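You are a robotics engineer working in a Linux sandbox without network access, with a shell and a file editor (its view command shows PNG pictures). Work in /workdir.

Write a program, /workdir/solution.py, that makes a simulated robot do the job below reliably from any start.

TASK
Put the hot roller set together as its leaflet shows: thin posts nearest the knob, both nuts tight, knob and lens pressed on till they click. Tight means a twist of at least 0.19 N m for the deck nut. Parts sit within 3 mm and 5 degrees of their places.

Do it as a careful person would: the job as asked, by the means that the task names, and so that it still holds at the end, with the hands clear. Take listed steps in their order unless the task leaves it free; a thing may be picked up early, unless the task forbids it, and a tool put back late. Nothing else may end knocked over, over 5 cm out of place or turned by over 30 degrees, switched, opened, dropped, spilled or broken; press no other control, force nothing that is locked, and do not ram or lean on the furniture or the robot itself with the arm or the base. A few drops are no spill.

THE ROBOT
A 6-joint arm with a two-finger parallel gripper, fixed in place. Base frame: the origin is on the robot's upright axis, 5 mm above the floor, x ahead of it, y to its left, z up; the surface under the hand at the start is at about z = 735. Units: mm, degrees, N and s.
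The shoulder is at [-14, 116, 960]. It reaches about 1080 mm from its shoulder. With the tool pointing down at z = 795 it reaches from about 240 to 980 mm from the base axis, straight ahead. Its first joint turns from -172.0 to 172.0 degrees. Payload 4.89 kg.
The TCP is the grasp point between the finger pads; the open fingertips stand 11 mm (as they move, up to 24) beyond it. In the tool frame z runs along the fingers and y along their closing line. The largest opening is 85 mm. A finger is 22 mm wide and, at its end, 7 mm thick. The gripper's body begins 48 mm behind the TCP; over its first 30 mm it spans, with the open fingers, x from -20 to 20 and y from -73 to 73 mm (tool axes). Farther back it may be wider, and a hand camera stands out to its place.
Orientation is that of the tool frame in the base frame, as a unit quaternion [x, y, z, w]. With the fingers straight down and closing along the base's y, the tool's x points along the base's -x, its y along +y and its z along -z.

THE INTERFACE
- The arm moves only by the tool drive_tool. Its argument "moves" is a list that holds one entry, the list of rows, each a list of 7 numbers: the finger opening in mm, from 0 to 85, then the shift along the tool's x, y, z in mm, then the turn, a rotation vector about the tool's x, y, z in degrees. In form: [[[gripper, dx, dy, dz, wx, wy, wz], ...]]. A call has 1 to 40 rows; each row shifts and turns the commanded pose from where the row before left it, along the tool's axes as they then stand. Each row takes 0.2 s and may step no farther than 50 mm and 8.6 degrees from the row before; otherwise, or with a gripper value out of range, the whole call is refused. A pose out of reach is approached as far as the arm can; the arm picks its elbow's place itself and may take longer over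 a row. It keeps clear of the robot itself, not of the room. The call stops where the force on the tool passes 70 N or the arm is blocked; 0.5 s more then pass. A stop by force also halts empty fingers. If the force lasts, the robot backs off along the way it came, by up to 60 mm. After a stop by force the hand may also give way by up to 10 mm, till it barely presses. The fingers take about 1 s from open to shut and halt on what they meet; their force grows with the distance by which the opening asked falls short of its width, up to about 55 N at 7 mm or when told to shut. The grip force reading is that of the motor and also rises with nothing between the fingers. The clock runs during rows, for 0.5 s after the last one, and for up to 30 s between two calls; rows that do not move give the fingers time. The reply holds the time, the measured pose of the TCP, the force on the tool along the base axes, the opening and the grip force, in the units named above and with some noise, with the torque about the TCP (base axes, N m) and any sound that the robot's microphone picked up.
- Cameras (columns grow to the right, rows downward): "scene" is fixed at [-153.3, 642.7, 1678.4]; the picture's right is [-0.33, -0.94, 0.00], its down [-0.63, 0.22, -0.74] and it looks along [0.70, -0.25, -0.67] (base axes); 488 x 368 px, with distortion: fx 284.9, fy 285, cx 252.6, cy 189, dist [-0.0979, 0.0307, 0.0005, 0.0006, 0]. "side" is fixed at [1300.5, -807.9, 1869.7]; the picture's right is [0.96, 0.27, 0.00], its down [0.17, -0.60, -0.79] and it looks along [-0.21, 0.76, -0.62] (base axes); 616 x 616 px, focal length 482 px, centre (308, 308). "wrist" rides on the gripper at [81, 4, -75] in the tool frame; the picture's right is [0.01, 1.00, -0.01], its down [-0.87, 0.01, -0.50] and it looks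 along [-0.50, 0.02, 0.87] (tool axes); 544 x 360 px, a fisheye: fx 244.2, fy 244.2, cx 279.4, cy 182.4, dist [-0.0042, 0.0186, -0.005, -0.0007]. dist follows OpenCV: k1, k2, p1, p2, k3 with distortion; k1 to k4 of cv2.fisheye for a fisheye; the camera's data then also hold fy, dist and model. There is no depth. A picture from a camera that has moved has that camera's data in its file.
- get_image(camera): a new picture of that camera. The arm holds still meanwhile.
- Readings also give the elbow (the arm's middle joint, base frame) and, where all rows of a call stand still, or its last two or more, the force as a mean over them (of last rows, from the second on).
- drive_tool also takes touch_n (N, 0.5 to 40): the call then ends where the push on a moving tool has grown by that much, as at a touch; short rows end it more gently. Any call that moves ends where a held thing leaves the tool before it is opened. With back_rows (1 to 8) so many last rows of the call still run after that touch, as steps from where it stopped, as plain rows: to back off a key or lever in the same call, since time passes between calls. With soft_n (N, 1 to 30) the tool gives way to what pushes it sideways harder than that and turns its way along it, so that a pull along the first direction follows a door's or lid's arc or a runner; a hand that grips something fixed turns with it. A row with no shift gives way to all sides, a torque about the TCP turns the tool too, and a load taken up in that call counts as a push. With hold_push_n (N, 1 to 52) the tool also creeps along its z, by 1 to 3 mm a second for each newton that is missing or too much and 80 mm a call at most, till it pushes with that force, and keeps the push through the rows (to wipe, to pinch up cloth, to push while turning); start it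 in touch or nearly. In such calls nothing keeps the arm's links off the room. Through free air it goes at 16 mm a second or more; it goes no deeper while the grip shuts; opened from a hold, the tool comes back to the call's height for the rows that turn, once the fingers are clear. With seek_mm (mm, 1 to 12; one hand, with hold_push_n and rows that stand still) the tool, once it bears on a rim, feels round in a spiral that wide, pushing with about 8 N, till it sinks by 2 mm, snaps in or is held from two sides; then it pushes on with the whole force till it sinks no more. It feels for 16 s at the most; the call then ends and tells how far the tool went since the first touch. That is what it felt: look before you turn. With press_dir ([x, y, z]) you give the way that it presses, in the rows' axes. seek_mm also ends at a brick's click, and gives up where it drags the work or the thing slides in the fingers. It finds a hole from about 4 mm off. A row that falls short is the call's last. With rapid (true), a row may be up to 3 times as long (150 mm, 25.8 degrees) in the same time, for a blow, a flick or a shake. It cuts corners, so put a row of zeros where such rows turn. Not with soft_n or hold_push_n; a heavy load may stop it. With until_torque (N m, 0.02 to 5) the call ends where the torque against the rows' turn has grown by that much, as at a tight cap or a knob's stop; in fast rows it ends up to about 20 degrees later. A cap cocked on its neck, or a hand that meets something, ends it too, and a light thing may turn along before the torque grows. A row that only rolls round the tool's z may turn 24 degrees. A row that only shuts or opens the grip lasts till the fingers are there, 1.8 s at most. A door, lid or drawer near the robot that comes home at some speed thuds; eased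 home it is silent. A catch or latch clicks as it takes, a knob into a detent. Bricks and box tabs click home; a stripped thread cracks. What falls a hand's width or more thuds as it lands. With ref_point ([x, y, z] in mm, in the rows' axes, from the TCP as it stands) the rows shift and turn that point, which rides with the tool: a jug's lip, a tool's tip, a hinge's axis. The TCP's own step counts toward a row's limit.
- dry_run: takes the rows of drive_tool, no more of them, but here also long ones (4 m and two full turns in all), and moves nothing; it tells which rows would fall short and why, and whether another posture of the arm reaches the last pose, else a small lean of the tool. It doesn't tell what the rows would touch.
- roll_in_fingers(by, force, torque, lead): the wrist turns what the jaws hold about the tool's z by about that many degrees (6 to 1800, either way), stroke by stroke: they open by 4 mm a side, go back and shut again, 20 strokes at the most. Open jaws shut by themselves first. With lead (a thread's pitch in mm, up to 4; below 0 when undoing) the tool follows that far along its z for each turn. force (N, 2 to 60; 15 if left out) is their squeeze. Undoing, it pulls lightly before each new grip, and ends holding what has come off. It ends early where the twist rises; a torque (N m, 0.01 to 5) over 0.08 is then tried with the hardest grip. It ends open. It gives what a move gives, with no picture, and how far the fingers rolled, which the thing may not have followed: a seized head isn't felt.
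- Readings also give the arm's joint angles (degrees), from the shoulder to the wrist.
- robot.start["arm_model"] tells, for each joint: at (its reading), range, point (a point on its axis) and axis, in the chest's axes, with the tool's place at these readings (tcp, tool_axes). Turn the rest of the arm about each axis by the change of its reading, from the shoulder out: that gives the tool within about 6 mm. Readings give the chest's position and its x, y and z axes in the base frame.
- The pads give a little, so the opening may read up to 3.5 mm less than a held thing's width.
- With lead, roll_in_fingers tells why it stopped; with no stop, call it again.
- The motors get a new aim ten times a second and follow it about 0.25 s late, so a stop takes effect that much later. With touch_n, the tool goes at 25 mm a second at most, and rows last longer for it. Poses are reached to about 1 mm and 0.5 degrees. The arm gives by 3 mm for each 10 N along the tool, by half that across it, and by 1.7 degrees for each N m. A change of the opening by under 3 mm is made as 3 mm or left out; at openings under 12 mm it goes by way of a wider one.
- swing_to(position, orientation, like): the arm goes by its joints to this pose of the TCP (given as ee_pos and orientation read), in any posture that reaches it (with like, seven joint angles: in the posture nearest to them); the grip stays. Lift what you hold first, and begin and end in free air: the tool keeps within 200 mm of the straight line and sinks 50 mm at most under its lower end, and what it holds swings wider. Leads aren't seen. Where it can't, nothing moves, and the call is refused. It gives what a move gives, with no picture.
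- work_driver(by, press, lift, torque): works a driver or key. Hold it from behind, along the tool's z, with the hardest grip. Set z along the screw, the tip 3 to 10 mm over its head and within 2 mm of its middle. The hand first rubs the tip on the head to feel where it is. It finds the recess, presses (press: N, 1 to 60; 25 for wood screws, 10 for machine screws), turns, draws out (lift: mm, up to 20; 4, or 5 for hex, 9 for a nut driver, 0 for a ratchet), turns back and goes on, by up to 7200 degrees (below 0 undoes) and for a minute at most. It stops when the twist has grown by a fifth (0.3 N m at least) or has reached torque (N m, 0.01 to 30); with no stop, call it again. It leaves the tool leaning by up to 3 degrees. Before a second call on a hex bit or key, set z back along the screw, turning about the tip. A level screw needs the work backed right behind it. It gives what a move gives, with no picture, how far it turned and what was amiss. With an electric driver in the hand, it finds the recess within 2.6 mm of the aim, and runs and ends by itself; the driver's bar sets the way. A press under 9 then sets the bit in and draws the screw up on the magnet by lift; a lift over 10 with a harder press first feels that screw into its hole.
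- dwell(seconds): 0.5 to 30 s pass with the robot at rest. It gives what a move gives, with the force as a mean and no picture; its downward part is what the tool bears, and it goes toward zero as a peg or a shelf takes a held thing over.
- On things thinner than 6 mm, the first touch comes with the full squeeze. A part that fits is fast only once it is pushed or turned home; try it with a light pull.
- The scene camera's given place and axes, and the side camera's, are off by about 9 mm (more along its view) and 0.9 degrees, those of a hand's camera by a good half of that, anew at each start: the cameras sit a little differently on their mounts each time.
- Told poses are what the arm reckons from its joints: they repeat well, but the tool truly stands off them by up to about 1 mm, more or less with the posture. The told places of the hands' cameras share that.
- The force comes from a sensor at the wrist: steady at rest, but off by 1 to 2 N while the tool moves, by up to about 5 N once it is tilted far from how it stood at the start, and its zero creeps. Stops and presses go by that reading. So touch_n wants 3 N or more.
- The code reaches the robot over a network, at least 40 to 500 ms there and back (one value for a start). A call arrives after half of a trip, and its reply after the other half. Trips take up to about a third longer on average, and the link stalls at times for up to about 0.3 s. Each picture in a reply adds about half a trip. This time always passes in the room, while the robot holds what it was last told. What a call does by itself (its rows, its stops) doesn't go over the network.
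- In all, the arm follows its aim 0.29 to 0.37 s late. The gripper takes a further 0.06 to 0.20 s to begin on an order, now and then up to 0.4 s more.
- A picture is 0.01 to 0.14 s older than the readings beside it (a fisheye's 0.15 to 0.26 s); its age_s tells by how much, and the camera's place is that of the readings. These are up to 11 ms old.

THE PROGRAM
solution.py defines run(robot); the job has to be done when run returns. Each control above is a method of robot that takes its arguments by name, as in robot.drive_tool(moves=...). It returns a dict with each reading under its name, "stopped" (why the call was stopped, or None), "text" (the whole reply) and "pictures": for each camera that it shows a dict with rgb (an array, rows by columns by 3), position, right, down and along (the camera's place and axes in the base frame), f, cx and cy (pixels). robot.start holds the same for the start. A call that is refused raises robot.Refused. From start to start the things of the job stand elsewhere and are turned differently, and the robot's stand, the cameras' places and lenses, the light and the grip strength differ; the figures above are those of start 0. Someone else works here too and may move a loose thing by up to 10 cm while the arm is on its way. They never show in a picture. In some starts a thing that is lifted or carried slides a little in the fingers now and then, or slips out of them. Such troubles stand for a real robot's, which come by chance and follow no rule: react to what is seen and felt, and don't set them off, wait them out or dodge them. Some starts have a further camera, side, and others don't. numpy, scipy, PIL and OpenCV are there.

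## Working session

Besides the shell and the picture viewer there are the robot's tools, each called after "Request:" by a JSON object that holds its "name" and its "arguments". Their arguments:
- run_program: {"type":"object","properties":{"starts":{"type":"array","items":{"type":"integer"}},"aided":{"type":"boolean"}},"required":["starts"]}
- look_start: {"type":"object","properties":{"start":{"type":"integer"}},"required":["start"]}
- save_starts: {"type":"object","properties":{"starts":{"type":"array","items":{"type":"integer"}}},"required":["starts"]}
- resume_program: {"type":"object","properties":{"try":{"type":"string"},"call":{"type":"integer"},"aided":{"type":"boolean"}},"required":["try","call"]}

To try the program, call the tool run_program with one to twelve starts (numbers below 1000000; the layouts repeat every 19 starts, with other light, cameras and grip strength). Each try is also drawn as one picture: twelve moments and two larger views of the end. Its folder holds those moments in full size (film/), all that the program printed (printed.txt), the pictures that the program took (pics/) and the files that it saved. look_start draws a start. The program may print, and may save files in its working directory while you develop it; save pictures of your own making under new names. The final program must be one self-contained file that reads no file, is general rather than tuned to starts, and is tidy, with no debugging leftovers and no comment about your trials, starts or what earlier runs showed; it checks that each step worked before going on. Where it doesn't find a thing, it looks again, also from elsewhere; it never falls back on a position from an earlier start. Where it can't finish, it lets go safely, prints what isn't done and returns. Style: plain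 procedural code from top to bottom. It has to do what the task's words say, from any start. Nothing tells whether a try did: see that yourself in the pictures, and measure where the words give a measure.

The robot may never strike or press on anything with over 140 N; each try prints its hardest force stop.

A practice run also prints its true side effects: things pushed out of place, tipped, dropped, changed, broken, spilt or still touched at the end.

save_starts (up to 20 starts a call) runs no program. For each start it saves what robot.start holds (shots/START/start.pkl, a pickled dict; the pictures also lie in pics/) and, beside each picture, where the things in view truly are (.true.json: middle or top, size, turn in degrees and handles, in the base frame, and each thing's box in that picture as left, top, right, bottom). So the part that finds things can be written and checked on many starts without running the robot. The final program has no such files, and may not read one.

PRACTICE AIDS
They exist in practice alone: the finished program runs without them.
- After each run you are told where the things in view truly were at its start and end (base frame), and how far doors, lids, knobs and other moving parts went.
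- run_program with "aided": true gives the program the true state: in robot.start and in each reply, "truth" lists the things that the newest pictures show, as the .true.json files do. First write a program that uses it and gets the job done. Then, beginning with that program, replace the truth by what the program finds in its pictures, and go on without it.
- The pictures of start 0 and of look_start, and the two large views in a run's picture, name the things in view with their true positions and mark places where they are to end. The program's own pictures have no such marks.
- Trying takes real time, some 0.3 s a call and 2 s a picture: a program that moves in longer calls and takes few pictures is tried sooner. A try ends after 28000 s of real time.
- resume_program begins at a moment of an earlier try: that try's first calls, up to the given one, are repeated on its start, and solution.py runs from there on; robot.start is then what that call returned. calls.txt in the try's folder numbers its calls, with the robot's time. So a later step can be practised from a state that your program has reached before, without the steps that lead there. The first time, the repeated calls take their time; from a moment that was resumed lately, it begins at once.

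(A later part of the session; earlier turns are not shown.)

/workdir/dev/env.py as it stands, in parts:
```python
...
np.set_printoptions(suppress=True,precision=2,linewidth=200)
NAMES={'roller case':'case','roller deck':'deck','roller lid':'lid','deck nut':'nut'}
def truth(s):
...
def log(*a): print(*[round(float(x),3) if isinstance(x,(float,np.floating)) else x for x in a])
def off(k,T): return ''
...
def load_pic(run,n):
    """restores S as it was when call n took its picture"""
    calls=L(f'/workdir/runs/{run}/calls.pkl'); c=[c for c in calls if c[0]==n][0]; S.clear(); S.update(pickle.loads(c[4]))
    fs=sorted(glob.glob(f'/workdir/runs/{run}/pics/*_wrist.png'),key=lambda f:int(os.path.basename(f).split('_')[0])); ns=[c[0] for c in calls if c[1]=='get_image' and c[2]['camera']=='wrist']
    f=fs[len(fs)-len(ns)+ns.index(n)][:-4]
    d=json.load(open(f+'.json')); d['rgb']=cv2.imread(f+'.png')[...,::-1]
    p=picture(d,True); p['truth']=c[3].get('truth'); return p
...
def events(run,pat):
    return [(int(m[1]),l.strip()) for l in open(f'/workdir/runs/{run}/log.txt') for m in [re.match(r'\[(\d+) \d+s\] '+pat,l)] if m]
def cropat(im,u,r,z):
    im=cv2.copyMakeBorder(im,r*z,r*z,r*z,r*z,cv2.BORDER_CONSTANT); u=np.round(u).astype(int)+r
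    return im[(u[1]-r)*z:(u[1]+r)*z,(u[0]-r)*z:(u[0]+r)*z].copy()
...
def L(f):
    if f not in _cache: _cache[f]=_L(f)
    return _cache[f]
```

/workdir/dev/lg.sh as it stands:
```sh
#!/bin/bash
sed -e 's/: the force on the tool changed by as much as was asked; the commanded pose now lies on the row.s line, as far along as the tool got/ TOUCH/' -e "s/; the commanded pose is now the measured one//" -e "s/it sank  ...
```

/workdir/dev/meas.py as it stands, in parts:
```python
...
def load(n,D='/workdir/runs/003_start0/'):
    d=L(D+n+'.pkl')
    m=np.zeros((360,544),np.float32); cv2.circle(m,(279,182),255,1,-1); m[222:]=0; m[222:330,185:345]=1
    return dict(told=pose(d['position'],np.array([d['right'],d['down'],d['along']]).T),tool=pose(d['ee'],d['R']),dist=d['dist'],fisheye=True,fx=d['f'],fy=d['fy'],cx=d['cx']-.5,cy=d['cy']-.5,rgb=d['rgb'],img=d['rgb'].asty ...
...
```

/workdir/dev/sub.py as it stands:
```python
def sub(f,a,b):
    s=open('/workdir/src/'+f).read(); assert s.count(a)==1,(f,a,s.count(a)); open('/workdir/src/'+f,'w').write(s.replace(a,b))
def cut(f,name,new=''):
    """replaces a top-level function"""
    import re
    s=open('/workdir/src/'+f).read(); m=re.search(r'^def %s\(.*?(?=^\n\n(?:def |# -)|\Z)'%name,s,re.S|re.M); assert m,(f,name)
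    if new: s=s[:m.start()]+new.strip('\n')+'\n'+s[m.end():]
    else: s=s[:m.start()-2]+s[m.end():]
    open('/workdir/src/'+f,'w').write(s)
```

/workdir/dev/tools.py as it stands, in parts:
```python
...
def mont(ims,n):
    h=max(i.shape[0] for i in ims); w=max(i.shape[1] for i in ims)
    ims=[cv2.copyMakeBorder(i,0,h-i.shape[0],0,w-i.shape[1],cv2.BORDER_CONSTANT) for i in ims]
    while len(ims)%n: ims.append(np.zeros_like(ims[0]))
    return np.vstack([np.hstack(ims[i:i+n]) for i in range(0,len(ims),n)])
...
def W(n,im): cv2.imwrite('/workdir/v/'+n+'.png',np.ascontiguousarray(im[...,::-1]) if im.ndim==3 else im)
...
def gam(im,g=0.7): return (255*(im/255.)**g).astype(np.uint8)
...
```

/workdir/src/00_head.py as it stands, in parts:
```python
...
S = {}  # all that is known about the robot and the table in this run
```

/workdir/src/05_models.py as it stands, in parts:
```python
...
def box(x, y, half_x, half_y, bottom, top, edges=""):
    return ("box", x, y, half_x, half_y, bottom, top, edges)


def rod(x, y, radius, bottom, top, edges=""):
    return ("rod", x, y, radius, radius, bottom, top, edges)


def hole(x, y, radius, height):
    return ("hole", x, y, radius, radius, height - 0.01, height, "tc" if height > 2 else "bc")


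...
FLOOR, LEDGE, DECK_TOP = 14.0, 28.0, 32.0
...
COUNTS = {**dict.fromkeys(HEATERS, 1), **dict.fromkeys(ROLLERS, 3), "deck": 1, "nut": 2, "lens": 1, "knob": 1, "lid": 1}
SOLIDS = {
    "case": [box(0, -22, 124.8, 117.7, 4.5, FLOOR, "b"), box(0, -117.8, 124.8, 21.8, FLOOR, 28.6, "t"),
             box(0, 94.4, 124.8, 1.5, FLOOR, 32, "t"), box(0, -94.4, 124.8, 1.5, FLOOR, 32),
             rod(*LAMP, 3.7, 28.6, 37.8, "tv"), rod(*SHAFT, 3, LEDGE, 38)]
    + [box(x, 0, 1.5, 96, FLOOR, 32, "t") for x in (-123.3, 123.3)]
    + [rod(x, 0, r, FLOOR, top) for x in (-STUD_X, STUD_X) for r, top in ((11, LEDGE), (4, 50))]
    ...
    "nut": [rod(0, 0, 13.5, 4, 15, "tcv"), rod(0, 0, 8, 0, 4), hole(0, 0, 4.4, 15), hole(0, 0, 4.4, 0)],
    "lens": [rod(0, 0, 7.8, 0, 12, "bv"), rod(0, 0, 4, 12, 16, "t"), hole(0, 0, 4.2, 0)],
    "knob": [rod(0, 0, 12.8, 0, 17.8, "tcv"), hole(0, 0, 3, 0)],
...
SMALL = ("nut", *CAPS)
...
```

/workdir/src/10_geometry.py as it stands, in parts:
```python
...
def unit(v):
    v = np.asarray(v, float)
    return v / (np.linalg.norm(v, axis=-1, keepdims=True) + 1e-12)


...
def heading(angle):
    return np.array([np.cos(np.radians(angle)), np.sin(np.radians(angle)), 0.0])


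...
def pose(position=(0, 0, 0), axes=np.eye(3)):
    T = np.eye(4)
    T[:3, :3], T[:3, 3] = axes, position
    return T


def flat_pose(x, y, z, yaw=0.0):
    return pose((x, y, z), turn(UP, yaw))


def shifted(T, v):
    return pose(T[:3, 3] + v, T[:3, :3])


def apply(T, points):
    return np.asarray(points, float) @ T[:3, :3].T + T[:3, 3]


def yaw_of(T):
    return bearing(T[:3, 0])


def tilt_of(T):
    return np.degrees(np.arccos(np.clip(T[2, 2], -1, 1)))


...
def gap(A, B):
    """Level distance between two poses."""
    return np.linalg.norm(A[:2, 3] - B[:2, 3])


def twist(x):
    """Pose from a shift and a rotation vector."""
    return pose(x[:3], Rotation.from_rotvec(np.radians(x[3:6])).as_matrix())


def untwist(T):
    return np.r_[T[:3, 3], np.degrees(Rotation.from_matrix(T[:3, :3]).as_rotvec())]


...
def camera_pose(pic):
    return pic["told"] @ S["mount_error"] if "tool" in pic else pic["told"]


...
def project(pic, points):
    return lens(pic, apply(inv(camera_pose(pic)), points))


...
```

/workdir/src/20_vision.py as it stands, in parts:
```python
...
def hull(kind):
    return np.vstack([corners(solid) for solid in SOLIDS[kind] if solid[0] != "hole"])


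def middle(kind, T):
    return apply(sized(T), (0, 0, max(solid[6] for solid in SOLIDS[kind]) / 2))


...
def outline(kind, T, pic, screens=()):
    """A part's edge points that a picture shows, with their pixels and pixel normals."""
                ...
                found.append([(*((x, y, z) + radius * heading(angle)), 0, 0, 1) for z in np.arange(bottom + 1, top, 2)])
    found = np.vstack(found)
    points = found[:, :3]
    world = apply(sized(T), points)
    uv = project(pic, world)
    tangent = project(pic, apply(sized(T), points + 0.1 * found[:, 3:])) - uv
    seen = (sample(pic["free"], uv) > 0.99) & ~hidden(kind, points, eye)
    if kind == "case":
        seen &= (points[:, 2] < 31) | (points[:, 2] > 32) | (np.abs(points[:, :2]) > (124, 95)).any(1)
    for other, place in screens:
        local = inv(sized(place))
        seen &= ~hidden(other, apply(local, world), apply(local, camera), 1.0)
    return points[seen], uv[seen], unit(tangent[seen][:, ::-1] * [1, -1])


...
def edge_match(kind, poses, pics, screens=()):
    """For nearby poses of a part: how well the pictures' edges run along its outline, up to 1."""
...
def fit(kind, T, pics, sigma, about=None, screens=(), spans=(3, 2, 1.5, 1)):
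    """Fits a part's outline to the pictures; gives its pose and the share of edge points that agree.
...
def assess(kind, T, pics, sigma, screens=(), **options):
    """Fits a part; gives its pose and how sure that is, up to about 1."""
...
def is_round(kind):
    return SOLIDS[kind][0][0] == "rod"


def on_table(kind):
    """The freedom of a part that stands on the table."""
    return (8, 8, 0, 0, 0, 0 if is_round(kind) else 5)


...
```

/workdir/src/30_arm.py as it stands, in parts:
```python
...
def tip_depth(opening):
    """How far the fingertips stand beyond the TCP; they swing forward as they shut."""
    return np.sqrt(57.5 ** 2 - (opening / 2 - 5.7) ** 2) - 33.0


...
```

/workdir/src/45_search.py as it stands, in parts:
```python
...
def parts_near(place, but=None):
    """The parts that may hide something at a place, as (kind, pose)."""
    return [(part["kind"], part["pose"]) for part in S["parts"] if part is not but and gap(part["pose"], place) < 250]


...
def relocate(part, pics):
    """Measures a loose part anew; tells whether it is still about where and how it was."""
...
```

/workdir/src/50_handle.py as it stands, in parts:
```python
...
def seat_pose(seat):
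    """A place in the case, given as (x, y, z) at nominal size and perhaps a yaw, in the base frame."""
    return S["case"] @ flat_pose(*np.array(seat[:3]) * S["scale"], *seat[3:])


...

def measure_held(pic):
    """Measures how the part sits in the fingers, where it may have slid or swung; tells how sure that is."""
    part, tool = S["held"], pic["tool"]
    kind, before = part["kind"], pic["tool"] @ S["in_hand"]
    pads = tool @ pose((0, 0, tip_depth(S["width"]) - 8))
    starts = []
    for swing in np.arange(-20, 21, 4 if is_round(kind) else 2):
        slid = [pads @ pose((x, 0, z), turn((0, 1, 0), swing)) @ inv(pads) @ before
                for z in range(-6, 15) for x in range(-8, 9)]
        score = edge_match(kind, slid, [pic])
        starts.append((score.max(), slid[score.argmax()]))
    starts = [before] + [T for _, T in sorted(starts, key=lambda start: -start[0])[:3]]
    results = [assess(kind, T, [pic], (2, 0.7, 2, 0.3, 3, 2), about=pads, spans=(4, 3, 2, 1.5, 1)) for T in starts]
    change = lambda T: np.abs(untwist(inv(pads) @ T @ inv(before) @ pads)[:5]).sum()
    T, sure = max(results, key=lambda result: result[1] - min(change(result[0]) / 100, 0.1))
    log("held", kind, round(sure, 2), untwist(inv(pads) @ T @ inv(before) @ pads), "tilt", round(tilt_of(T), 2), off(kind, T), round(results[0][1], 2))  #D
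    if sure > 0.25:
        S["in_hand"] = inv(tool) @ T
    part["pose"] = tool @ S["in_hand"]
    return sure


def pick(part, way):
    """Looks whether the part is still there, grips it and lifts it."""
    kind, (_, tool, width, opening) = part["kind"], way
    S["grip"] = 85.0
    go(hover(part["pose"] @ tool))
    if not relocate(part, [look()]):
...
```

View /workdir/v/a.png

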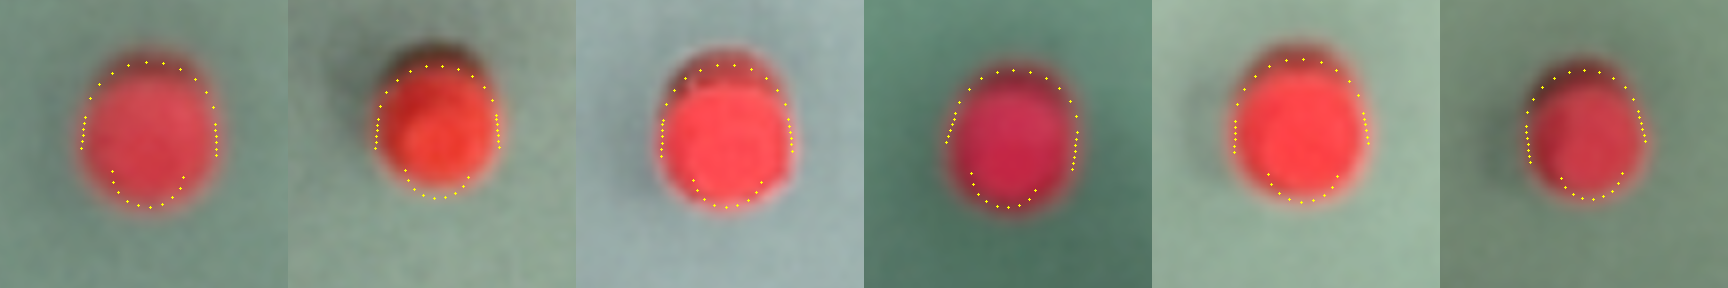

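```bash
cd /workdir && cat > /tmp/a.py <<'E'
exec(open('/workdir/dev/env.py').read())
lg=log
for model in ([rod(0, 0, 7.8, 0, 12, "btv"), rod(0, 0, 4, 12, 16), hole(0, 0, 4.2, 0)],[rod(0, 0, 8, 0, 12, "btv"), rod(0, 0, 4, 12, 16), hole(0, 0, 4.2, 0)],[rod(0, 0, 8, 0, 11.5, "btv"), rod(0, 0, 4, 11.5, 16), hole(0, 0, 4.2, 0)]):
  SOLIDS['lens']=model; ims=[]; ims2=[]; k='lens'
  for s in (19,20,21,22,24,27,28,29,30):
    run=f'013_start{s}'
    ev=events(run,'relocate '+k); n=ev[0][0]; p=load_pic(run,n); q=[q for q in S['parts'] if q['kind']==k][0]; out=[]; log=lambda *a:out.append(a); relocate(q,[p]); T=q['pose']
    def crop(p,T,z):
        im=cv2.resize(gam(p['rgb']),None,fx=z,fy=z,interpolation=cv2.INTER_CUBIC)
        for u in (outline(k,T,p)[1]+.5)*z-.5: cv2.circle(im,(int(round(u[0])),int(round(u[1]))),1,(255,255,0),-1)
        return cropat(im,project(p,middle(k,T)),96//z,z)
    ims.append(crop(p,T,6))
    g=[e for e in events(run,'gripped') if e[0]>n][0][0]; r=[c for c in L(f'/workdir/runs/{run}/calls.pkl') if c[0]==g][0][3]
    p=load_pic(run,events(run,'held lens')[0][0]); S['in_hand']=inv(pose(r['ee_pos'],Rotation.from_quat(r['orientation']).as_matrix()))@T
    measure_held(p); print(s,out[0][2:4],out[1][2:4]); ims2.append(crop(p,S['held']['pose'],4)); _cache.clear()
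W('a',mont(ims+ims2,9))
E
python3 /tmp/a.py | sed 's/np.float64//g'
```

```text
19 ((0.91), (0.57)) ((0.89), array([ 0.06, -0.1 ,  0.06,  0.  ,  0.01, -0.01]))
20 ((0.87), (0.49)) ((0.89), array([ 0.02,  0.12,  0.62, -0.  , -0.12,  0.03]))
21 ((0.89), (0.49)) ((0.75), array([-0.66, -0.01,  1.95,  0.  , -0.23, -0.01]))
22 ((0.77), (0.47)) ((0.88), array([-0.18, -0.02,  0.21,  0.  , -0.11, -0.01]))
24 ((0.92), (0.57)) ((0.79), array([ 0.04,  0.05,  0.01, -0.  , -0.05,  0.01]))
27 ((0.95), (0.59)) ((0.8), array([ 0.52, -0.12,  0.36,  0.  ,  0.08, -0.02]))
28 ((0.9), (0.5)) ((0.83), array([-0.27,  0.07,  0.63, -0.  , -0.22,  0.01]))
29 ((0.9), (0.56)) ((0.83), array([-0.  ,  0.35,  0.27, -0.01, -0.02,  0.1 ]))
30 ((0.86), (0.6)) ((0.74), array([ 0.93, -0.07, -0.75,  0.  , -0.  , -0.03]))
19 ((0.9), (0.51)) ((0.89), array([-0.31, -0.06,  0.51,  0.  , -0.15, -0.  ]))
20 ((0.82), (0.46)) ((0.85), array([-0.33,  0.09,  0.85, -0.  , -0.22,  0.02]))
21 ((0.85), (0.48)) ((0.75), array([ 0.  ,  0.02,  0.12, -0.  , -0.08,  0.01]))
22 ((0.75), (0.44)) ((0.87), array([-0.54, -0.06,  0.5 ,  0.  , -0.28, -0.04]))
24 ((0.91), (0.56)) ((0.79), array([-0.23,  0.14,  0.18, -0.  , -0.16,  0.03]))
27 ((0.94), (0.53)) ((0.84), array([ 0.29, -0.04,  0.68,  0.  , -0.03, -0.01]))
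28 ((0.8), (0.45)) ((0.82), array([-2.09,  0.  ,  3.34, -0.  , -0.03,  0.  ]))
29 ((0.88), (0.5)) ((0.67), array([-0.25,  0.25,  0.35, -0.01, -0.11,  0.07]))
30 ((0.84), (0.48)) ((0.78), array([-0.12, -0.03,  0.37,  0.  ,  0.01, -0.01]))
19 ((0.9), (0.51)) ((0.88), array([ 0.01, -0.09, -0.04,  0.  , -0.04, -0.  ]))
20 ((0.86), (0.44)) ((0.88), array([-0.05,  0.13,  0.49, -0.  , -0.11,  0.03]))
21 ((0.87), (0.48)) ((0.75), array([-0.88, -0.  ,  1.92,  0.  , -0.28, -0.  ]))
22 ((0.75), (0.46)) ((0.88), array([-0.32, -0.04,  0.12,  0.  , -0.15, -0.03]))
24 ((0.92), (0.56)) ((0.82), array([-0.04,  0.1 , -0.09, -0.  , -0.09,  0.02]))
27 ((0.94), (0.6)) ((0.8), array([ 0.52, -0.09,  0.27,  0.  ,  0.1 , -0.01]))
28 ((0.81), (0.46)) ((0.82), array([-2.71, -0.03,  3.89,  0.  ,  0.06,  0.01]))
29 ((0.89), (0.51)) ((0.8), array([-0.1 ,  0.4 ,  0.1 , -0.01, -0.  ,  0.12]))
30 ((0.85), (0.51)) ((0.77), array([ 0.16, -0.  ,  0.06,  0.  ,  0.03, -0.  ]))
```

View /workdir/v/a.png

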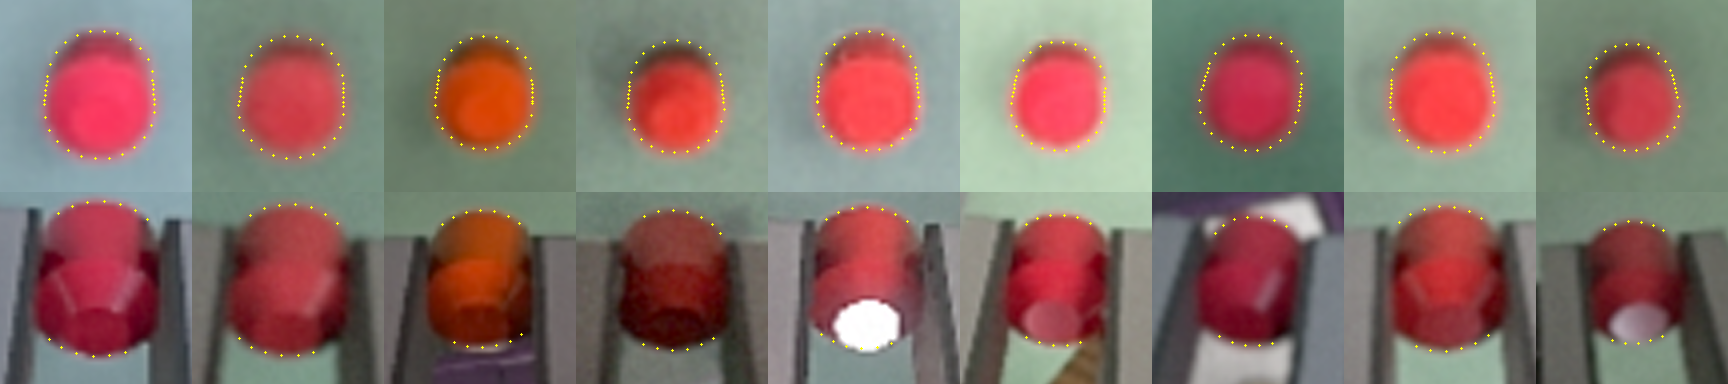

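```bash
cd /workdir && cat dev/slides.py; python3 - <<'E'
import glob,re,numpy as np
for d in sorted(glob.glob('/workdir/runs/01[013]_start*')):
    prev=''
    for l in open(d+'/log.txt'):
        m=re.search(r'held ([a-z ]+) ([\d.]+) \[([^\]]*)\]',l)
        if m:
            v=np.array(m[3].split(),float)
            if np.abs(v[:5]).sum()>3.2 and 'sought' not in prev and m[1]!='lens': print(d[14:],re.sub(' +',' ',l.strip())[:135])
        prev=l
E
```

```text
exec(open('/workdir/dev/env.py').read())
for run in sys.argv[1:]:
    last=None
    for c in L(f'/workdir/runs/{run}/calls.pkl'):
        if c[4] is None: continue
        st=pickle.loads(c[4]); h=st['held']
        if h is None or st['opening']<3: last=None; continue
        tr=c[3]['truth']; tr=tr['things'] if isinstance(tr,dict) else tr
        ts=[apply(inv(st['tool']),t['centre']) for t in tr if NAMES.get(t['name'],t['name'].replace('hot ','').replace('post ',''))==h['kind']]
        if not ts: continue
        p=min(ts,key=np.linalg.norm)
        if np.linalg.norm(p)>75: continue
        if last is not None and np.linalg.norm(p-last)>1.5: print(run,c[0],h['kind'],p-last)
        last=p
010_start12 [49 99s] held medium heater 0.17 [ 1.71 -0.08 -1.05 0.07 0.37 -1.36] tilt 0.47 ERR[ 103.24 -212.34 111.96] 17.7 truetilt 0
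010_start12 [283 626s] held large roller 0.58 [-0.31 0.27 0.48 -0.03 -2.64 -0.07] tilt 2.63 ERR[ 2.11 -1.75 -0.18] truetilt 0
010_start12 [304 678s] held large roller 0.6 [-0.59 0.2 0.75 -0. -2.16 0.03] tilt 2.12 ERR[ 1.89 -1.27 -0.68] truetilt 0
010_start12 [306 681s] held large roller 0.68 [ 2.93 0.03 -1.56 -0.01 -2.66 -0.04] tilt 2.61 ERR[ 0.03 -0.4 1. ] truetilt 2
010_start12 [349 767s] held large roller 0.58 [ 2.12 0.12 -0.88 -0.05 -4.81 -0.07] tilt 4.82 ERR[ 0.11 -0.92 0.91] truetilt 0
010_start12 [394 845s] held medium roller 0.6 [-0.6 0.34 0.36 -0.06 -2.19 -0.04] tilt 2.16 ERR[ 0.73 -1.74 -0.34] truetilt 0
010_start12 [415 880s] held medium roller 0.62 [ 1.49 0.02 0.6 0.03 -1.91 0.1 ] tilt 2.14 ERR[ 1.26 -0.66 0.26] truetilt 3
010_start12 [445 932s] held small roller 0.6 [-0.29 0.05 0.7 0.03 -3.06 0.04] tilt 3.03 ERR[ 0.92 -1.91 0.08] truetilt 0
010_start12 [466 970s] held small roller 0.6 [-0.57 0.14 0.68 -0. -3.26 -0.02] tilt 3.2 ERR[ 0.83 -2.09 -0.72] truetilt 0
010_start12 [487 1008s] held small roller 0.65 [-0.24 0.15 0.5 -0.03 -3.17 -0.03] tilt 3.16 ERR[ 1.81 -1.74 0.26] truetilt 0
010_start12 [594 1234s] held lid 0.74 [ 0.83 0.98 2.57 -0.51 -1.23 0.15] tilt 1.16 ERR[-0.05 -0.98 -3.39] -0.4 truetilt 1
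010_start4 [235 472s] held large roller 0.57 [ 1.75 -0.17 -0.24 -0. -4.69 0. ] tilt 4.83 ERR[-0.56 -0.99 2.09] truetilt 0
010_start4 [280 548s] held large roller 0.5 [-0.29 0.01 0.8 0.04 -2.79 0.05] tilt 3.0 ERR[ 0.95 -0.89 0.3 ] truetilt 0
010_start4 [282 549s] held large roller 0.62 [ 2.25 -0.14 -1.11 0.04 -2.19 0.15] tilt 2.08 ERR[ 0.01 -0.73 1.6 ] truetilt 3
010_start4 [325 636s] held large roller 0.62 [-0.66 0.09 0.9 0.06 -2.69 0.07] tilt 3.01 ERR[ 1.09 -1.48 0.55] truetilt 0
010_start4 [327 637s] held large roller 0.64 [ 2.56 0.02 -1.19 0.02 -2.41 0.04] tilt 2.45 ERR[ 0.5 -1.45 1.63] truetilt 3
010_start4 [344 684s] held medium roller 0.64 [-0.77 0.15 0.3 -0.01 -2.59 -0.01] tilt 2.57 ERR[ 1.82 -0.94 0.56] truetilt 0
010_start4 [367 740s] held medium roller 0.58 [-0.14 -0.1 0.38 0.02 -3.11 0.03] tilt 3.19 ERR[ 0.36 -1.37 1.05] truetilt 0
010_start4 [388 780s] held medium roller 0.57 [ 0.09 -0.01 0.31 -0.01 -2.93 -0.01] tilt 3.05 ERR[ 0.93 -1.51 1.49] truetilt 0
010_start4 [390 782s] held medium roller 0.63 [ 2.22 0. -1.22 0.01 -1.98 0.03] tilt 2.02 ERR[-0.71 -0.38 3.03] truetilt 3
010_start4 [431 859s] held small roller 0.66 [-0.71 0.01 0.75 0.04 -2.91 0.05] tilt 2.96 ERR[ 1.83 -1.65 0.5 ] truetilt 0
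010_start4 [452 896s] held small roller 0.58 [-0.35 0.52 0.68 -0.08 -3.14 -0.11] tilt 3.17 ERR[ 0.62 -2.07 0.63] truetilt 0
010_start4 [475 950s] held small roller 0.63 [-0.44 0.11 0.46 0.06 -3.1 0.07] tilt 3.36 ERR[ 1.04 -1.79 0.43] truetilt 0
010_start4 [541 1072s] held knob 0.68 [-1.4 -0.03 -1.96 0. -2.36 0.02] tilt 2.7
010_start4 [552 1090s] held lid 0.39 [-0.01 -0.42 3.6 0.19 -0.27 -0.38] tilt 0.25 ERR[-0.55 -0.33 -2.99] 0.5 truetilt 0
010_start6 [81 164s] held deck 0.05 [ 0.54 0.18 -1.83 -0.05 -2.01 0.06] tilt 2.18 ERR[ 1.59 1.82 107.86] 0.1 truetilt 0
010_start6 [83 168s] held deck 0.18 [-2.05 0.15 0.24 -0.1 -1.14 0.22] tilt 1.17 ERR[-293.46 240.46 116.37] -99.8 truetilt 0
010_start6 [357 793s] held medium roller 0.64 [-0.45 0.41 0.52 -0.09 -2.74 -0.07] tilt 2.71 ERR[ 1.18 1.5 -0.31] truetilt 0
010_start6 [378 847s] held medium roller 0.57 [-0.4 0.62 0.52 -0.1 -2.63 -0.06] tilt 2.7 ERR[ 2.08 1.21 -0.28] truetilt 0
010_start6 [433 950s] held small roller 0.69 [-0.09 0.57 0.45 -0.09 -3.36 -0.21] tilt 3.36 ERR[ 1.99 1.74 -0.63] truetilt 0
010_start6 [518 1104s] held knob 0.82 [-1. 0.03 -2.16 0. -2.97 0.01] tilt 4.0
010_start6 [529 1125s] held lid 0.63 [ 0.12 0.11 3.84 -0.04 -0.13 -0.12] tilt 0.13 ERR[-1.12 0.44 -4.01] -0.4 truetilt 0
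010_start7 [244 508s] held large roller 0.57 [-0.98 0.15 0.71 0.03 -2.29 0.04] tilt 2.48 ERR[ 1.09 1.52 -0.73] truetilt 0
010_start7 [288 584s] held large roller 0.53 [-0.84 0.09 0.96 0.06 -2.51 0.07] tilt 2.5 ERR[0.97 0.16 0.14] truetilt 0
010_start7 [309 626s] held medium roller 0.53 [-0.5 0.04 0.48 0.02 -2.92 0.02] tilt 3.14 ERR[ 1.41 0.77 -0.37] truetilt 0
010_start7 [375 804s] held medium roller 0.54 [-0.52 -0.14 0.8 0.03 -2.89 0.02] tilt 2.75 ERR[0.48 0.02 0.33] truetilt 0
010_start7 [394 838s] held small roller 0.61 [-0.05 0.04 0.39 0.04 -3.63 0.05] tilt 3.5 ERR[ 1.27 1.19 -0.77] truetilt 0
010_start7 [415 877s] held small roller 0.6 [-0.19 -0.06 -0.08 0.01 -3.07 0.02] tilt 3.05 ERR[0.73 2.02 0.4 ] truetilt 0
010_start7 [436 931s] held small roller 0.61 [-0.11 -0.01 0.5 0.01 -3.37 0.01] tilt 3.54 ERR[ 1.42 0.75 -0.34] truetilt 0
010_start7 [509 1071s] held lid 0.63 [ 2.15 -0.14 3.42 0.09 0.08 0.16] tilt 0.08 ERR[-0.54 -0.26 -3.69] -0.1 truetilt 0
010_start7 [511 1078s] held lid 0.21 [ 4.94 -0.07 0.17 -0.04 -1.88 0.71] tilt 2.17 ERR[-3.62 -0.31 3.33] -0.8 truetilt 0
013_start20 [486 1054s] held knob 0.7 [-0.15 0.15 -0.09 0. 4.18 -0.02] tilt 4.21 0.5
013_start20 [606 1352s] held knob 0.59 [ -1.24 -0.08 12.92 0.04 -20.87 0.17] tilt 20.87 0.43
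013_start20 [724 1614s] held knob 0.57 [ 1.06 -0.29 8.65 0.03 -21.2 0.07] tilt 20.77 0.45
013_start20 [754 1673s] held knob 0.62 [ 7.94 0.12 -3.27 0.01 -16.72 -0.01] tilt 17.26 0.54
013_start20 [808 1801s] held knob 0.69 [-7.77 -0.14 6.86 0. -0.52 0.14] tilt 1.66 0.62
013_start22 [170 373s] held nut 0.61 [-1.15 0.14 1.62 -0.01 -0.47 -0.02] tilt 0.07 ERR[ 0.21 0.36 -2.19] truetilt 1 0.58
013_start24 [98 208s] held nut 0.83 [ 5.15 0.33 -5.85 -0.01 5.75 0.2 ] tilt 5.67 ERR[-3.97 -5.09 6.28] truetilt 0 0.72
013_start24 [119 259s] held nut 0.81 [ 1.31 0.12 -1.51 0. 2.47 0.03] tilt 2.35 ERR[-1.49 -1.47 2.22] truetilt 0 0.75
013_start24 [123 265s] held nut 0.62 [-3.01 0.13 3.39 0.01 -1.74 -0.03] tilt 1.58 ERR[ 0.81 0.09 -1.45] truetilt 2 0.53
013_start24 [315 646s] held large roller 0.74 [-1.6 0.04 1.57 0.03 0.81 -0.03] tilt 0.73 ERR[ 0.52 0.87 -0.68] truetilt 0 0.71
013_start24 [349 707s] held large roller 0.77 [-0.94 0.06 1.48 0.01 0.82 -0.02] tilt 0.81 ERR[ 0.05 0.27 -0.65] truetilt 0 0.75
013_start24 [368 739s] held medium roller 0.79 [-1.26 -0.05 1.45 0.03 1.09 -0. ] tilt 1.07 ERR[ 0.5 0.71 -0.27] truetilt 0 0.78
013_start24 [402 799s] held medium roller 0.78 [-1.08 0.43 1.2 -0.06 1.22 0.09] tilt 1.15 ERR[ 0.32 -0.33 -0.74] truetilt 0 0.74
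013_start24 [453 890s] held small roller 0.76 [-1.12 0.43 1.22 0.04 0.79 -0.06] tilt 0.68 ERR[ 0.44 0.34 -0.74] truetilt 0 0.74
013_start27 [68 166s] held thick heater 0.71 [ 0.1 -0.07 3.25 0.03 -0.06 0.32] tilt 0.57 ERR[ 0.98 -0.28 0.92] -0.0 truetilt 0 0.71
013_start27 [104 256s] held nut 0.6 [ 0.15 0.18 -3.63 0.01 0.48 -0. ] tilt 0.54 ERR[ 359.9 -115.07 113.15] truetilt 0 0.55
013_start27 [396 941s] held small roller 0.76 [-0.93 0.11 1.55 0.03 0.68 -0.01] tilt 0.59 ERR[ 1.52 -1.3 -1.43] truetilt 0 0.7
013_start27 [502 1234s] held knob 0.79 [-4.9 -0.14 5.99 0.01 -7.57 0.09] tilt 7.56 0.68
013_start27 [531 1298s] held lid 0.77 [ 3.33 -0.01 0.29 0.08 -0.5 3.3 ] tilt 0.81 ERR[ 1.48 -0.2 -0.83] 0.2 truetilt 1 0.77
013_start28 [484 1086s] held knob 0.7 [ 0.66 0.06 8.89 -0.04 -21.19 -0.16] tilt 21.07 0.59
013_start30 [357 795s] held small roller 0.77 [ 3.38 -0.16 -4.29 -0.04 -1.69 -0.07] tilt 1.78 ERR[-2.11 -1.29 5.43] truetilt 0 0.62
```

```bash
cd /workdir && cp -r src dev/src_013 && cat > /tmp/e.py <<'E'
exec(open('/workdir/dev/sub.py').read())
sub('05_models.py','[rod(0, 0, 7.8, 0, 12, "bv"), rod(0, 0, 4, 12, 16, "t"), hole','[rod(0, 0, 7.9, 0, 11.7, "btv"), rod(0, 0, 4, 11.7, 16), hole')
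cut('50_handle.py','measure_held','''
def measure_held(pic):
    """Measures how the part sits in the fingers, where it may have slid or swung; tells how sure that is.

    One picture hardly shows a slide along the line of sight, so it takes strong evidence to believe in one.
    """
    part, tool = S["held"], pic["tool"]
    kind, before = part["kind"], tool @ S["in_hand"]
    pads = tool @ pose((0, 0, tip_depth(S["width"]) - 8))
    sight = unit(apply(inv(pads), camera_pose(pic)[:3, 3]))
    doubt = lambda x: min(abs(x[:3] @ sight) / 25 + (np.linalg.norm(x[:3]) + abs(x[4])) / 100, 0.3)
    starts = []
    for swing in np.arange(-20, 21, 4 if is_round(kind) else 2):
        slides = np.array([(x, 0, z, 0, swing, 0) for z in range(-8, 13) for x in range(-8, 9)])
        slid = [pads @ twist(x) @ inv(pads) @ before for x in slides]
        score = edge_match(kind, slid, [pic]) - [doubt(x) for x in slides]
        starts.append((score.max(), slid[score.argmax()]))
    starts = [before] + [T for _, T in sorted(starts, key=lambda start: -start[0])[:3]]
    results = [assess(kind, T, [pic], (1.5, 0.7, 1.5, 0.3, 2, 2), about=pads) for T in starts]
    results.append(assess(kind, before, [pic], (0.7, 0.7, 0.2, 0.3, 0.4, 1), about=pads))
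    T, sure = max(results, key=lambda result: result[1] - doubt(untwist(inv(pads) @ result[0] @ inv(before) @ pads)))
    log("held", kind, round(sure, 2), untwist(inv(pads) @ T @ inv(before) @ pads), "tilt", round(tilt_of(T), 2), off(kind, T), round(results[-1][1], 2))  #D
    if sure > 0.25:
        S["in_hand"] = inv(tool) @ T
    part["pose"] = tool @ S["in_hand"]
    return sure
''')
E
python3 /tmp/e.py; cat > dev/heldbench.py <<'E'
exec(open('/workdir/dev/env.py').read())
def things(tr): return (tr['things'] if isinstance(tr,dict) else tr) or []
if not os.path.exists('/tmp/heldbench.pkl'):
    B=[]; lg=log; log=lambda *a:0
    for s in (19,20,21,22,24,27,28,29,30):
        run=f'013_start{s}'; seq=None; calls={c[0]:c for c in L(f'/workdir/runs/{run}/calls.pkl')}
        for n,l in events(run,'(gripped|held|touch|TROUBLE|lowered)'):
            w=l.split('] ')[1]
            if w.startswith('gripped'): seq=[]; B.append((s,n,seq)); g=n
            elif w.startswith('held') and seq is not None:
                fix=None
                if not seq and 'lens' in w:
                    p=load_pic(run,g-3); q=[q for q in S['parts'] if q['kind']=='lens'][0]; relocate(q,[p]); r=calls[g][3]
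                    fix=inv(pose(r['ee_pos'],Rotation.from_quat(r['orientation']).as_matrix()))@q['pose']
                p=load_pic(run,n); p['free']=p['free'].astype(np.uint8)
                if fix is not None: S['in_hand']=fix
                seq.append((p,dict(S)))
            else: seq=None
        _cache.clear()
    pickle.dump(B,open('/tmp/heldbench.pkl','wb'))
B=pickle.load(open('/tmp/heldbench.pkl','rb'))
def bench(kinds):
    global log
    log=lambda *a:0; R={}
    for s,n,seq in B:
        if not seq or seq[0][1]['held']['kind'] not in kinds: continue
        h0=h=seq[0][1]['in_hand']; su=[]
        for p,st in seq:
            S.clear(); S.update(st,in_hand=h); p=dict(p,free=p['free'].astype(np.float32)); su.append(measure_held(p)); h=S['in_hand']
        k=S['held']['kind']; d=np.r_[h[:3,3]-h0[:3,3],untwist(h@inv(h0))[4]]
        if np.abs(d).max()>1.6: print(' ',s,n,k,d,np.round(su,2))
        else: R.setdefault(k.split()[-1],[]).append([*d,np.mean(su),min(su)])
    for k,v in R.items(): v=np.array(v); print(k,len(v),'mean',v.mean(0)[:5],'sd',v.std(0)[:4],'minsure',v[:,5].min().round(2))
E
cat > /tmp/a.py <<'E'
exec(open('/workdir/dev/heldbench.py').read())
bench(SMALL)
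SOLIDS['knob'][0]=rod(0, 0, 12.8, 0, 17.8, "btcv"); SOLIDS['nut'][0]=rod(0, 0, 13.5, 4, 15, "btcv")
bench(('knob','nut'))
bench([k for k in COUNTS if k not in SMALL])
E
time python3 /tmp/a.py
```

```text
  20 752 knob [-0.94  0.6   0.03 -3.  ] [0.53 0.6  0.43]
  21 462 lens [ 1.61  0.02  1.74 -0.08] [0.85]
  21 568 lens [ 1.7  -0.03  1.79 -0.07] [0.83]
  24 505 lens [-0.27  0.17 -0.09 -3.82] [0.84 0.64 0.78]
  27 500 knob [-0.55  0.1   1.03 -2.  ] [0.75 0.6  0.63]
  29 427 lens [-0.58  0.68  0.36 -3.97] [0.88 0.84 0.84]
  29 491 lens [ -1.46  -0.47  -0.1  -12.07] [0.66 0.85 0.78]
nut 19 mean [-0.14  0.25 -0.11  0.08  0.64] sd [0.4  0.54 0.34 0.38] minsure 0.41
lens 13 mean [ 0.17  0.03  0.12 -0.01  0.75] sd [0.23 0.18 0.27 0.08] minsure 0.52
knob 17 mean [ 0.19  0.15  0.06 -0.56  0.67] sd [0.19 0.4  0.18 0.51] minsure 0.45
  19 108 nut [ 0.33 -0.29  0.09  1.7 ] [0.58 0.55 0.52]
  20 108 nut [ 0.03 -0.43  0.04  2.31] [0.79 0.52 0.59]
  22 166 nut [ 0.74  0.11 -0.36  1.87] [0.77 0.6  0.57]
  24 217 nut [0.73 0.58 0.16 2.44] [0.79 0.58 0.6 ]
  28 478 knob [-0.12  0.76  0.1  -1.91] [0.79 0.65 0.69]
nut 15 mean [-0.49  0.29  0.08 -0.15  0.68] sd [0.35 0.57 0.51 0.33] minsure 0.44
knob 18 mean [ 0.05  0.09  0.13 -0.85  0.7 ] sd [0.36 0.39 0.3  0.61] minsure 0.49
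  19 91 deck [-0.12  0.43  1.85 -1.93] [0.88 0.87 0.9 ]
  20 91 deck [-1.01  0.07  1.95 -1.69] [0.81 0.8  0.8 ]
  27 64 thick heater [ 0.48  0.27  3.18 -0.29] [0.81 0.71 0.8 ]
  27 527 lid [ 3.24  0.3   0.41 -0.51] [0.7  0.47 0.79]
heater 26 mean [-0.03  0.   -0.12 -0.23  0.74] sd [0.27 0.31 0.39 0.19] minsure 0.65
deck 11 mean [-0.13  0.06  0.03 -0.03  0.82] sd [0.41 0.29 0.45 0.16] minsure 0.74
roller 81 mean [-0.05  0.09  0.23 -0.03  0.7 ] sd [0.26 0.44 0.29 0.3 ] minsure 0.52
lid 7 mean [-0.05 -0.08 -0.12 -0.04  0.67] sd [0.41 0.22 0.23 0.25] minsure 0.51
real	3m21.071s
user	3m17.049s
sys	0m1.918s
```

```bash
cd /workdir && cat > /tmp/e.py <<'E'
exec(open('/workdir/dev/sub.py').read())
sub('05_models.py','''box(0, -117.8, 124.8, 21.8, FLOOR, 28.6, "t"),
''','''box(0, -117.7, 124.1, 21.7, FLOOR, 28.6, "t"),
             box(0, -118, 125, 22, 27, 27.8, "c"),
''')
sub('20_vision.py','''        seen &= (points[:, 2] < 31) | (points[:, 2] > 32) | (np.abs(points[:, :2]) > (124, 95)).any(1)
''','''        x, y, z = points.T
        seen &= (z < 20) | (z > 32) | (np.abs(x) > 124) | (np.abs(y + 22) > 117)
        seen &= (z > 5) | (np.abs(np.cross(unit(eye - points), found[:, 3:])[:, 2]) > 0.1)
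''')
E
python3 /tmp/e.py; cat > dev/casebench.py <<'E'
exec(open('/workdir/dev/env.py').read())
def things(tr): return (tr['things'] if isinstance(tr,dict) else tr) or []
if not os.path.exists('/tmp/casebench2.pkl'):
    out=[]
    for s in (19,20,21,22,24,27,28,29,30):
        run=f'013_start{s}'; calls=L(f'/workdir/runs/{run}/calls.pkl'); ev=dict(events(run,'(held|INSPECT) ')); G=[]; last=None
        for c in calls:
            if not c[4] or c[0] not in ev or c[0]>560: continue
            p=load_pic(run,c[0]); t=[x for x in things(p['truth']) if x['name']=='roller case']
            if not t or gap(p['tool'],S['case'])>190: continue
            key=(tuple(t[0]['centre']),t[0]['yaw'])
            if key!=last: G.append((flat_pose(*key[0][:2],S['table'],key[1])@flat_pose(0,22*S['scale'],0),[]))
            last=key
            if S['held'] is not None: S['held']['pose']=p['tool']@S['in_hand']
            G[-1][1].append((s,c[0],ev[c[0]].split('] ')[1][:14],p,dict(S)))
        for T,g in G:
            if len(g)<6: continue
            def put(T):
                for b in g:
                    S.clear(); S.update(b[4]); S['case']=b[4]['case']=T
                    for q in S['parts']:
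                        if q['seat'] is not None: q['pose']=seat_pose((*q['seat'][:3],round((yaw_of(q['pose'])-yaw_of(T))/90)*90))
            put(T); real=outline; scr={}
            for b in g: S.update(b[4]); scr[id(b[3])]=parts_near(T)
            outline=lambda k,T,p,s=(): real(k,T,p,scr[id(p)])
            A,ag=fit('case',T,[b[3] for b in g],(2,2,0,0,0,1)); outline=real; put(A); print(s,g[0][1],g[-1][1],len(g),round(ag,2),untwist(inv(T)@A)[[0,1,5]])
            for b in g:
                for k in list(b[3]):
                    if isinstance(k,tuple) or k=='maps': del b[3][k]
                b[3]['free']=b[3]['free'].astype(np.uint8)
            out+=g
        _cache.clear()
    pickle.dump(out,open('/tmp/casebench2.pkl','wb'))
B=pickle.load(open('/tmp/casebench2.pkl','rb'))
E
rm /tmp/casebench.pkl; time python3 dev/casebench.py
```

```text
19 32 201 19 0.95 [0.21 0.46 0.43]
19 209 442 33 0.99 [-0.4   0.05  0.52]
20 32 123 15 0.87 [-1.21  0.56  0.51]
20 262 426 30 0.97 [-0.53  1.1   0.37]
20 434 557 12 0.89 [-0.94  0.15  0.37]
21 32 104 14 0.92 [-0.94 -0.35 -0.45]
21 242 436 34 0.98 [-1.36  0.05  0.44]
22 32 493 65 0.96 [ 0.3  -0.2  -0.08]
24 32 129 15 0.92 [-0.58 -0.07 -0.49]
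24 212 483 35 0.98 [-0.03 -0.05 -0.39]
24 509 553 7 0.98 [-0.2  -0.02  0.05]
27 32 345 37 0.97 [ 0.88  0.33 -0.06]
27 355 435 14 0.98 [ 0.95  0.97 -0.4 ]
27 445 539 12 0.99 [ 0.36  0.55 -0.48]
28 43 207 16 0.9 [-0.79  0.53  0.38]
28 216 546 43 0.98 [0.07 0.52 0.41]
29 32 120 15 0.89 [ 0.26 -0.58  0.31]
29 269 559 43 0.97 [-0.42  0.04  0.28]
30 32 474 57 0.96 [-0.95  0.53 -0.14]
real	0m40.130s
user	0m36.988s
sys	0m2.308s
```

```bash
cd /workdir && cat > /tmp/a.py <<'E'
exec(open('/workdir/dev/casebench.py').read())
import collections
rng=np.random.default_rng(0); R=collections.defaultdict(list); FA=[]; rows=[]
for s,n,tag,p,st in B:
    S.clear(); S.update(st); p=dict(p,free=p['free'].astype(np.float32)); A=S['case']; scr=parts_near(A)
    here=np.r_[p['tool'][:2,3],A[2,3]]; err=lambda T:((apply(T@inv(A),here)-here)@p['tool'][:3,:3])[:2]
    cnt=len(outline('case',A,p,scr)[0])
    T0=shifted(A,1.2*heading(rng.uniform(0,360)))
    T,ag=fit('case',T0,[p],(1,1,0,0,0,0.5),screens=scr)
    best=max((fit('case',A@pose((x,y,0)),[p],on_table('case'),screens=scr) for x,y in ((4,0),(-4,0),(0,4),(0,-4))),key=lambda r:r[1]*(gap(r[0],T)>1.5))
    k=tag.split()[0][:4]+' '+(S['held']['kind'].split()[-1] if S['held'] else '')
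    R[k].append([*err(T),ag,cnt])
    if np.abs(err(T)).max()>1.2 or gap(best[0],T)>1.5 and best[1]>ag-0.03: print(s,n,tag,cnt,err(T),round(ag,2),'| alt',err(best[0]),round(best[1],2))
for k,v in R.items(): v=np.array(v); print(k,len(v),'mean',v.mean(0),'sd',v.std(0)[:2],'min',v.min(0)[2:])
E
time python3 /tmp/a.py
```

```text
19 95 held deck 0.87 0 [ 1.12 -0.44] 0.0 | alt [ 4.   -0.02] 0.0
19 97 held deck 0.9  0 [1.12 0.44] 0.0 | alt [ 4.   -0.02] 0.0
19 285 held large rol 101 [-0.15 -0.16] 1.0 | alt [ 4.5  -3.57] 0.98
19 438 held lens 0.77 78 [-0.22 -0.41] 1.0 | alt [ 4.67 -1.74] 0.99
20 95 held deck 0.8  0 [0.61 1.03] 0.0 | alt [-4.   -0.01] 0.0
20 97 held deck 0.8  0 [-0.17  1.19] 0.0 | alt [-4.   -0.01] 0.0
21 85 held deck 0.82 0 [ 0.5  -1.09] 0.0 | alt [ 4.   -0.01] 0.0
21 87 held deck 0.83 0 [-1.   -0.67] 0.0 | alt [4.   0.02] 0.0
22 83 held deck 0.81 0 [0.89 0.81] 0.0 | alt [-4.   -0.03] 0.0
22 85 held deck 0.82 0 [-1.19 -0.17] 0.0 | alt [-4.    0.01] 0.0
22 361 held small rol 109 [-0.07 -0.26] 1.0 | alt [ 4.25 -1.86] 0.97
22 420 held knob 0.67 97 [0.01 0.08] 1.0 | alt [ 4.33 -0.39] 0.98
22 424 held knob 0.72 203 [0.18 0.25] 0.82 | alt [-3.76  1.33] 0.88
22 459 held knob 0.76 202 [0.34 0.22] 0.91 | alt [-3.45  1.35] 0.9
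27 85 held deck 0.86 0 [-0.4   1.13] 0.0 | alt [4.   0.01] 0.0
27 87 held deck 0.87 0 [ 0.25 -1.17] 0.0 | alt [4.   0.05] 0.0
28 104 held deck 0.84 109 [ 0.28 -0.02] 1.0 | alt [-4.    0.01] 1.0
29 95 held deck 0.87 0 [-0.82  0.87] 0.0 | alt [-4.   -0.01] 0.0
29 97 held deck 0.87 0 [-0.91 -0.78] 0.0 | alt [-4.   -0.01] 0.0
29 327 held medium ro 117 [ 0.25 -0.21] 0.88 | alt [ 5.57 -1.57] 0.88
30 101 held nut 0.79  137 [-0.24 -0.2 ] 1.0 | alt [3.92 0.44] 0.98
30 306 held medium ro 121 [ 0.05 -0.24] 1.0 | alt [ 4.86 -1.22] 0.98
held heater 52 mean [  0.08   0.03   0.91 299.15] sd [0.22 0.13] min [  0.76 237.  ]
INSP  177 mean [  0.     0.03   0.98 213.44] sd [0.24 0.21] min [  0.8 109. ]
held deck 18 mean [-0.01  0.02  0.32 20.44] sd [0.7  0.74] min [0. 0.]
held nut 32 mean [ -0.04   0.17   0.98 142.47] sd [0.26 0.25] min [ 0.83 87.  ]
held roller 171 mean [  0.01  -0.01   0.99 158.73] sd [0.22 0.22] min [ 0.85 91.  ]
held lens 28 mean [ -0.09   0.11   0.96 184.25] sd [0.19 0.19] min [ 0.82 78.  ]
held knob 30 mean [  0.03   0.     0.95 189.33] sd [0.2  0.18] min [ 0.82 97.  ]
held lid 8 mean [ 0.1   0.09  1.   89.12] sd [0.15 0.18] min [ 1. 82.]
real	2m6.411s
user	2m3.701s
sys	0m1.477s
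```

```bash
cd /workdir && cat > /tmp/a.py <<'E'
exec(open('/workdir/dev/casebench.py').read())
import collections
rng=np.random.default_rng(0); R=collections.defaultdict(list)
for s,n,tag,p,st in B[::2]:
    S.clear(); S.update(st); p=dict(p,free=p['free'].astype(np.float32)); A=S['case']; scr=parts_near(A)
    here=np.r_[p['tool'][:2,3],A[2,3]]; err=lambda T,A:np.linalg.norm(apply(T@inv(A),here)-here)
    for d in (2.5,4,6,12,40):
        T0=shifted(A@flat_pose(0,0,0,rng.normal()*d/4),d*heading(rng.uniform(0,360))); sc=[(k,T0@inv(A)@P if S['held'] is None or P is not S['held']['pose'] else P) for k,P in scr]
        if len(outline('case',T0,p,sc)[0])<60: continue
        T,ag=fit('case',T0,[p],(1,1,0,0,0,0.5),screens=sc)
        R[tag[:4],d].append((ag,err(T,A),err(T,T0),np.abs(apply(T,hull('case'))-apply(T0,hull('case'))).max()))
for k,v in sorted(R.items()):
    ag,e,ch,ch2=np.array(v).T; print(k,len(v),'solved',(e<1).mean().round(2),[(th,((ag>th)&(e>2)).mean().round(2),((ag>th)&(e>2)&(ch2<2)).mean().round(2)) for th in (.6,.7,.75)])
E
time python3 /tmp/a.py | sed 's/np.float64//g'
```

```text
('INSP', 2.5) 89 solved 0.98 [(0.6, (0.0), (0.0)), (0.7, (0.0), (0.0)), (0.75, (0.0), (0.0))]
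('INSP', 4) 89 solved 0.62 [(0.6, (0.17), (0.06)), (0.7, (0.06), (0.01)), (0.75, (0.03), (0.01))]
('INSP', 6) 89 solved 0.04 [(0.6, (0.28), (0.04)), (0.7, (0.09), (0.01)), (0.75, (0.07), (0.01))]
('INSP', 12) 89 solved 0.02 [(0.6, (0.01), (0.0)), (0.7, (0.0), (0.0)), (0.75, (0.0), (0.0))]
('INSP', 40) 89 solved 0.0 [(0.6, (0.0), (0.0)), (0.7, (0.0), (0.0)), (0.75, (0.0), (0.0))]
('held', 2.5) 162 solved 0.94 [(0.6, (0.01), (0.01)), (0.7, (0.0), (0.0)), (0.75, (0.0), (0.0))]
('held', 4) 161 solved 0.53 [(0.6, (0.16), (0.04)), (0.7, (0.09), (0.02)), (0.75, (0.06), (0.01))]
('held', 6) 161 solved 0.02 [(0.6, (0.24), (0.01)), (0.7, (0.09), (0.0)), (0.75, (0.04), (0.0))]
('held', 12) 163 solved 0.0 [(0.6, (0.01), (0.0)), (0.7, (0.0), (0.0)), (0.75, (0.0), (0.0))]
('held', 40) 159 solved 0.0 [(0.6, (0.0), (0.0)), (0.7, (0.0), (0.0)), (0.75, (0.0), (0.0))]
real	1m16.612s
user	1m15.070s
sys	0m0.845s
```

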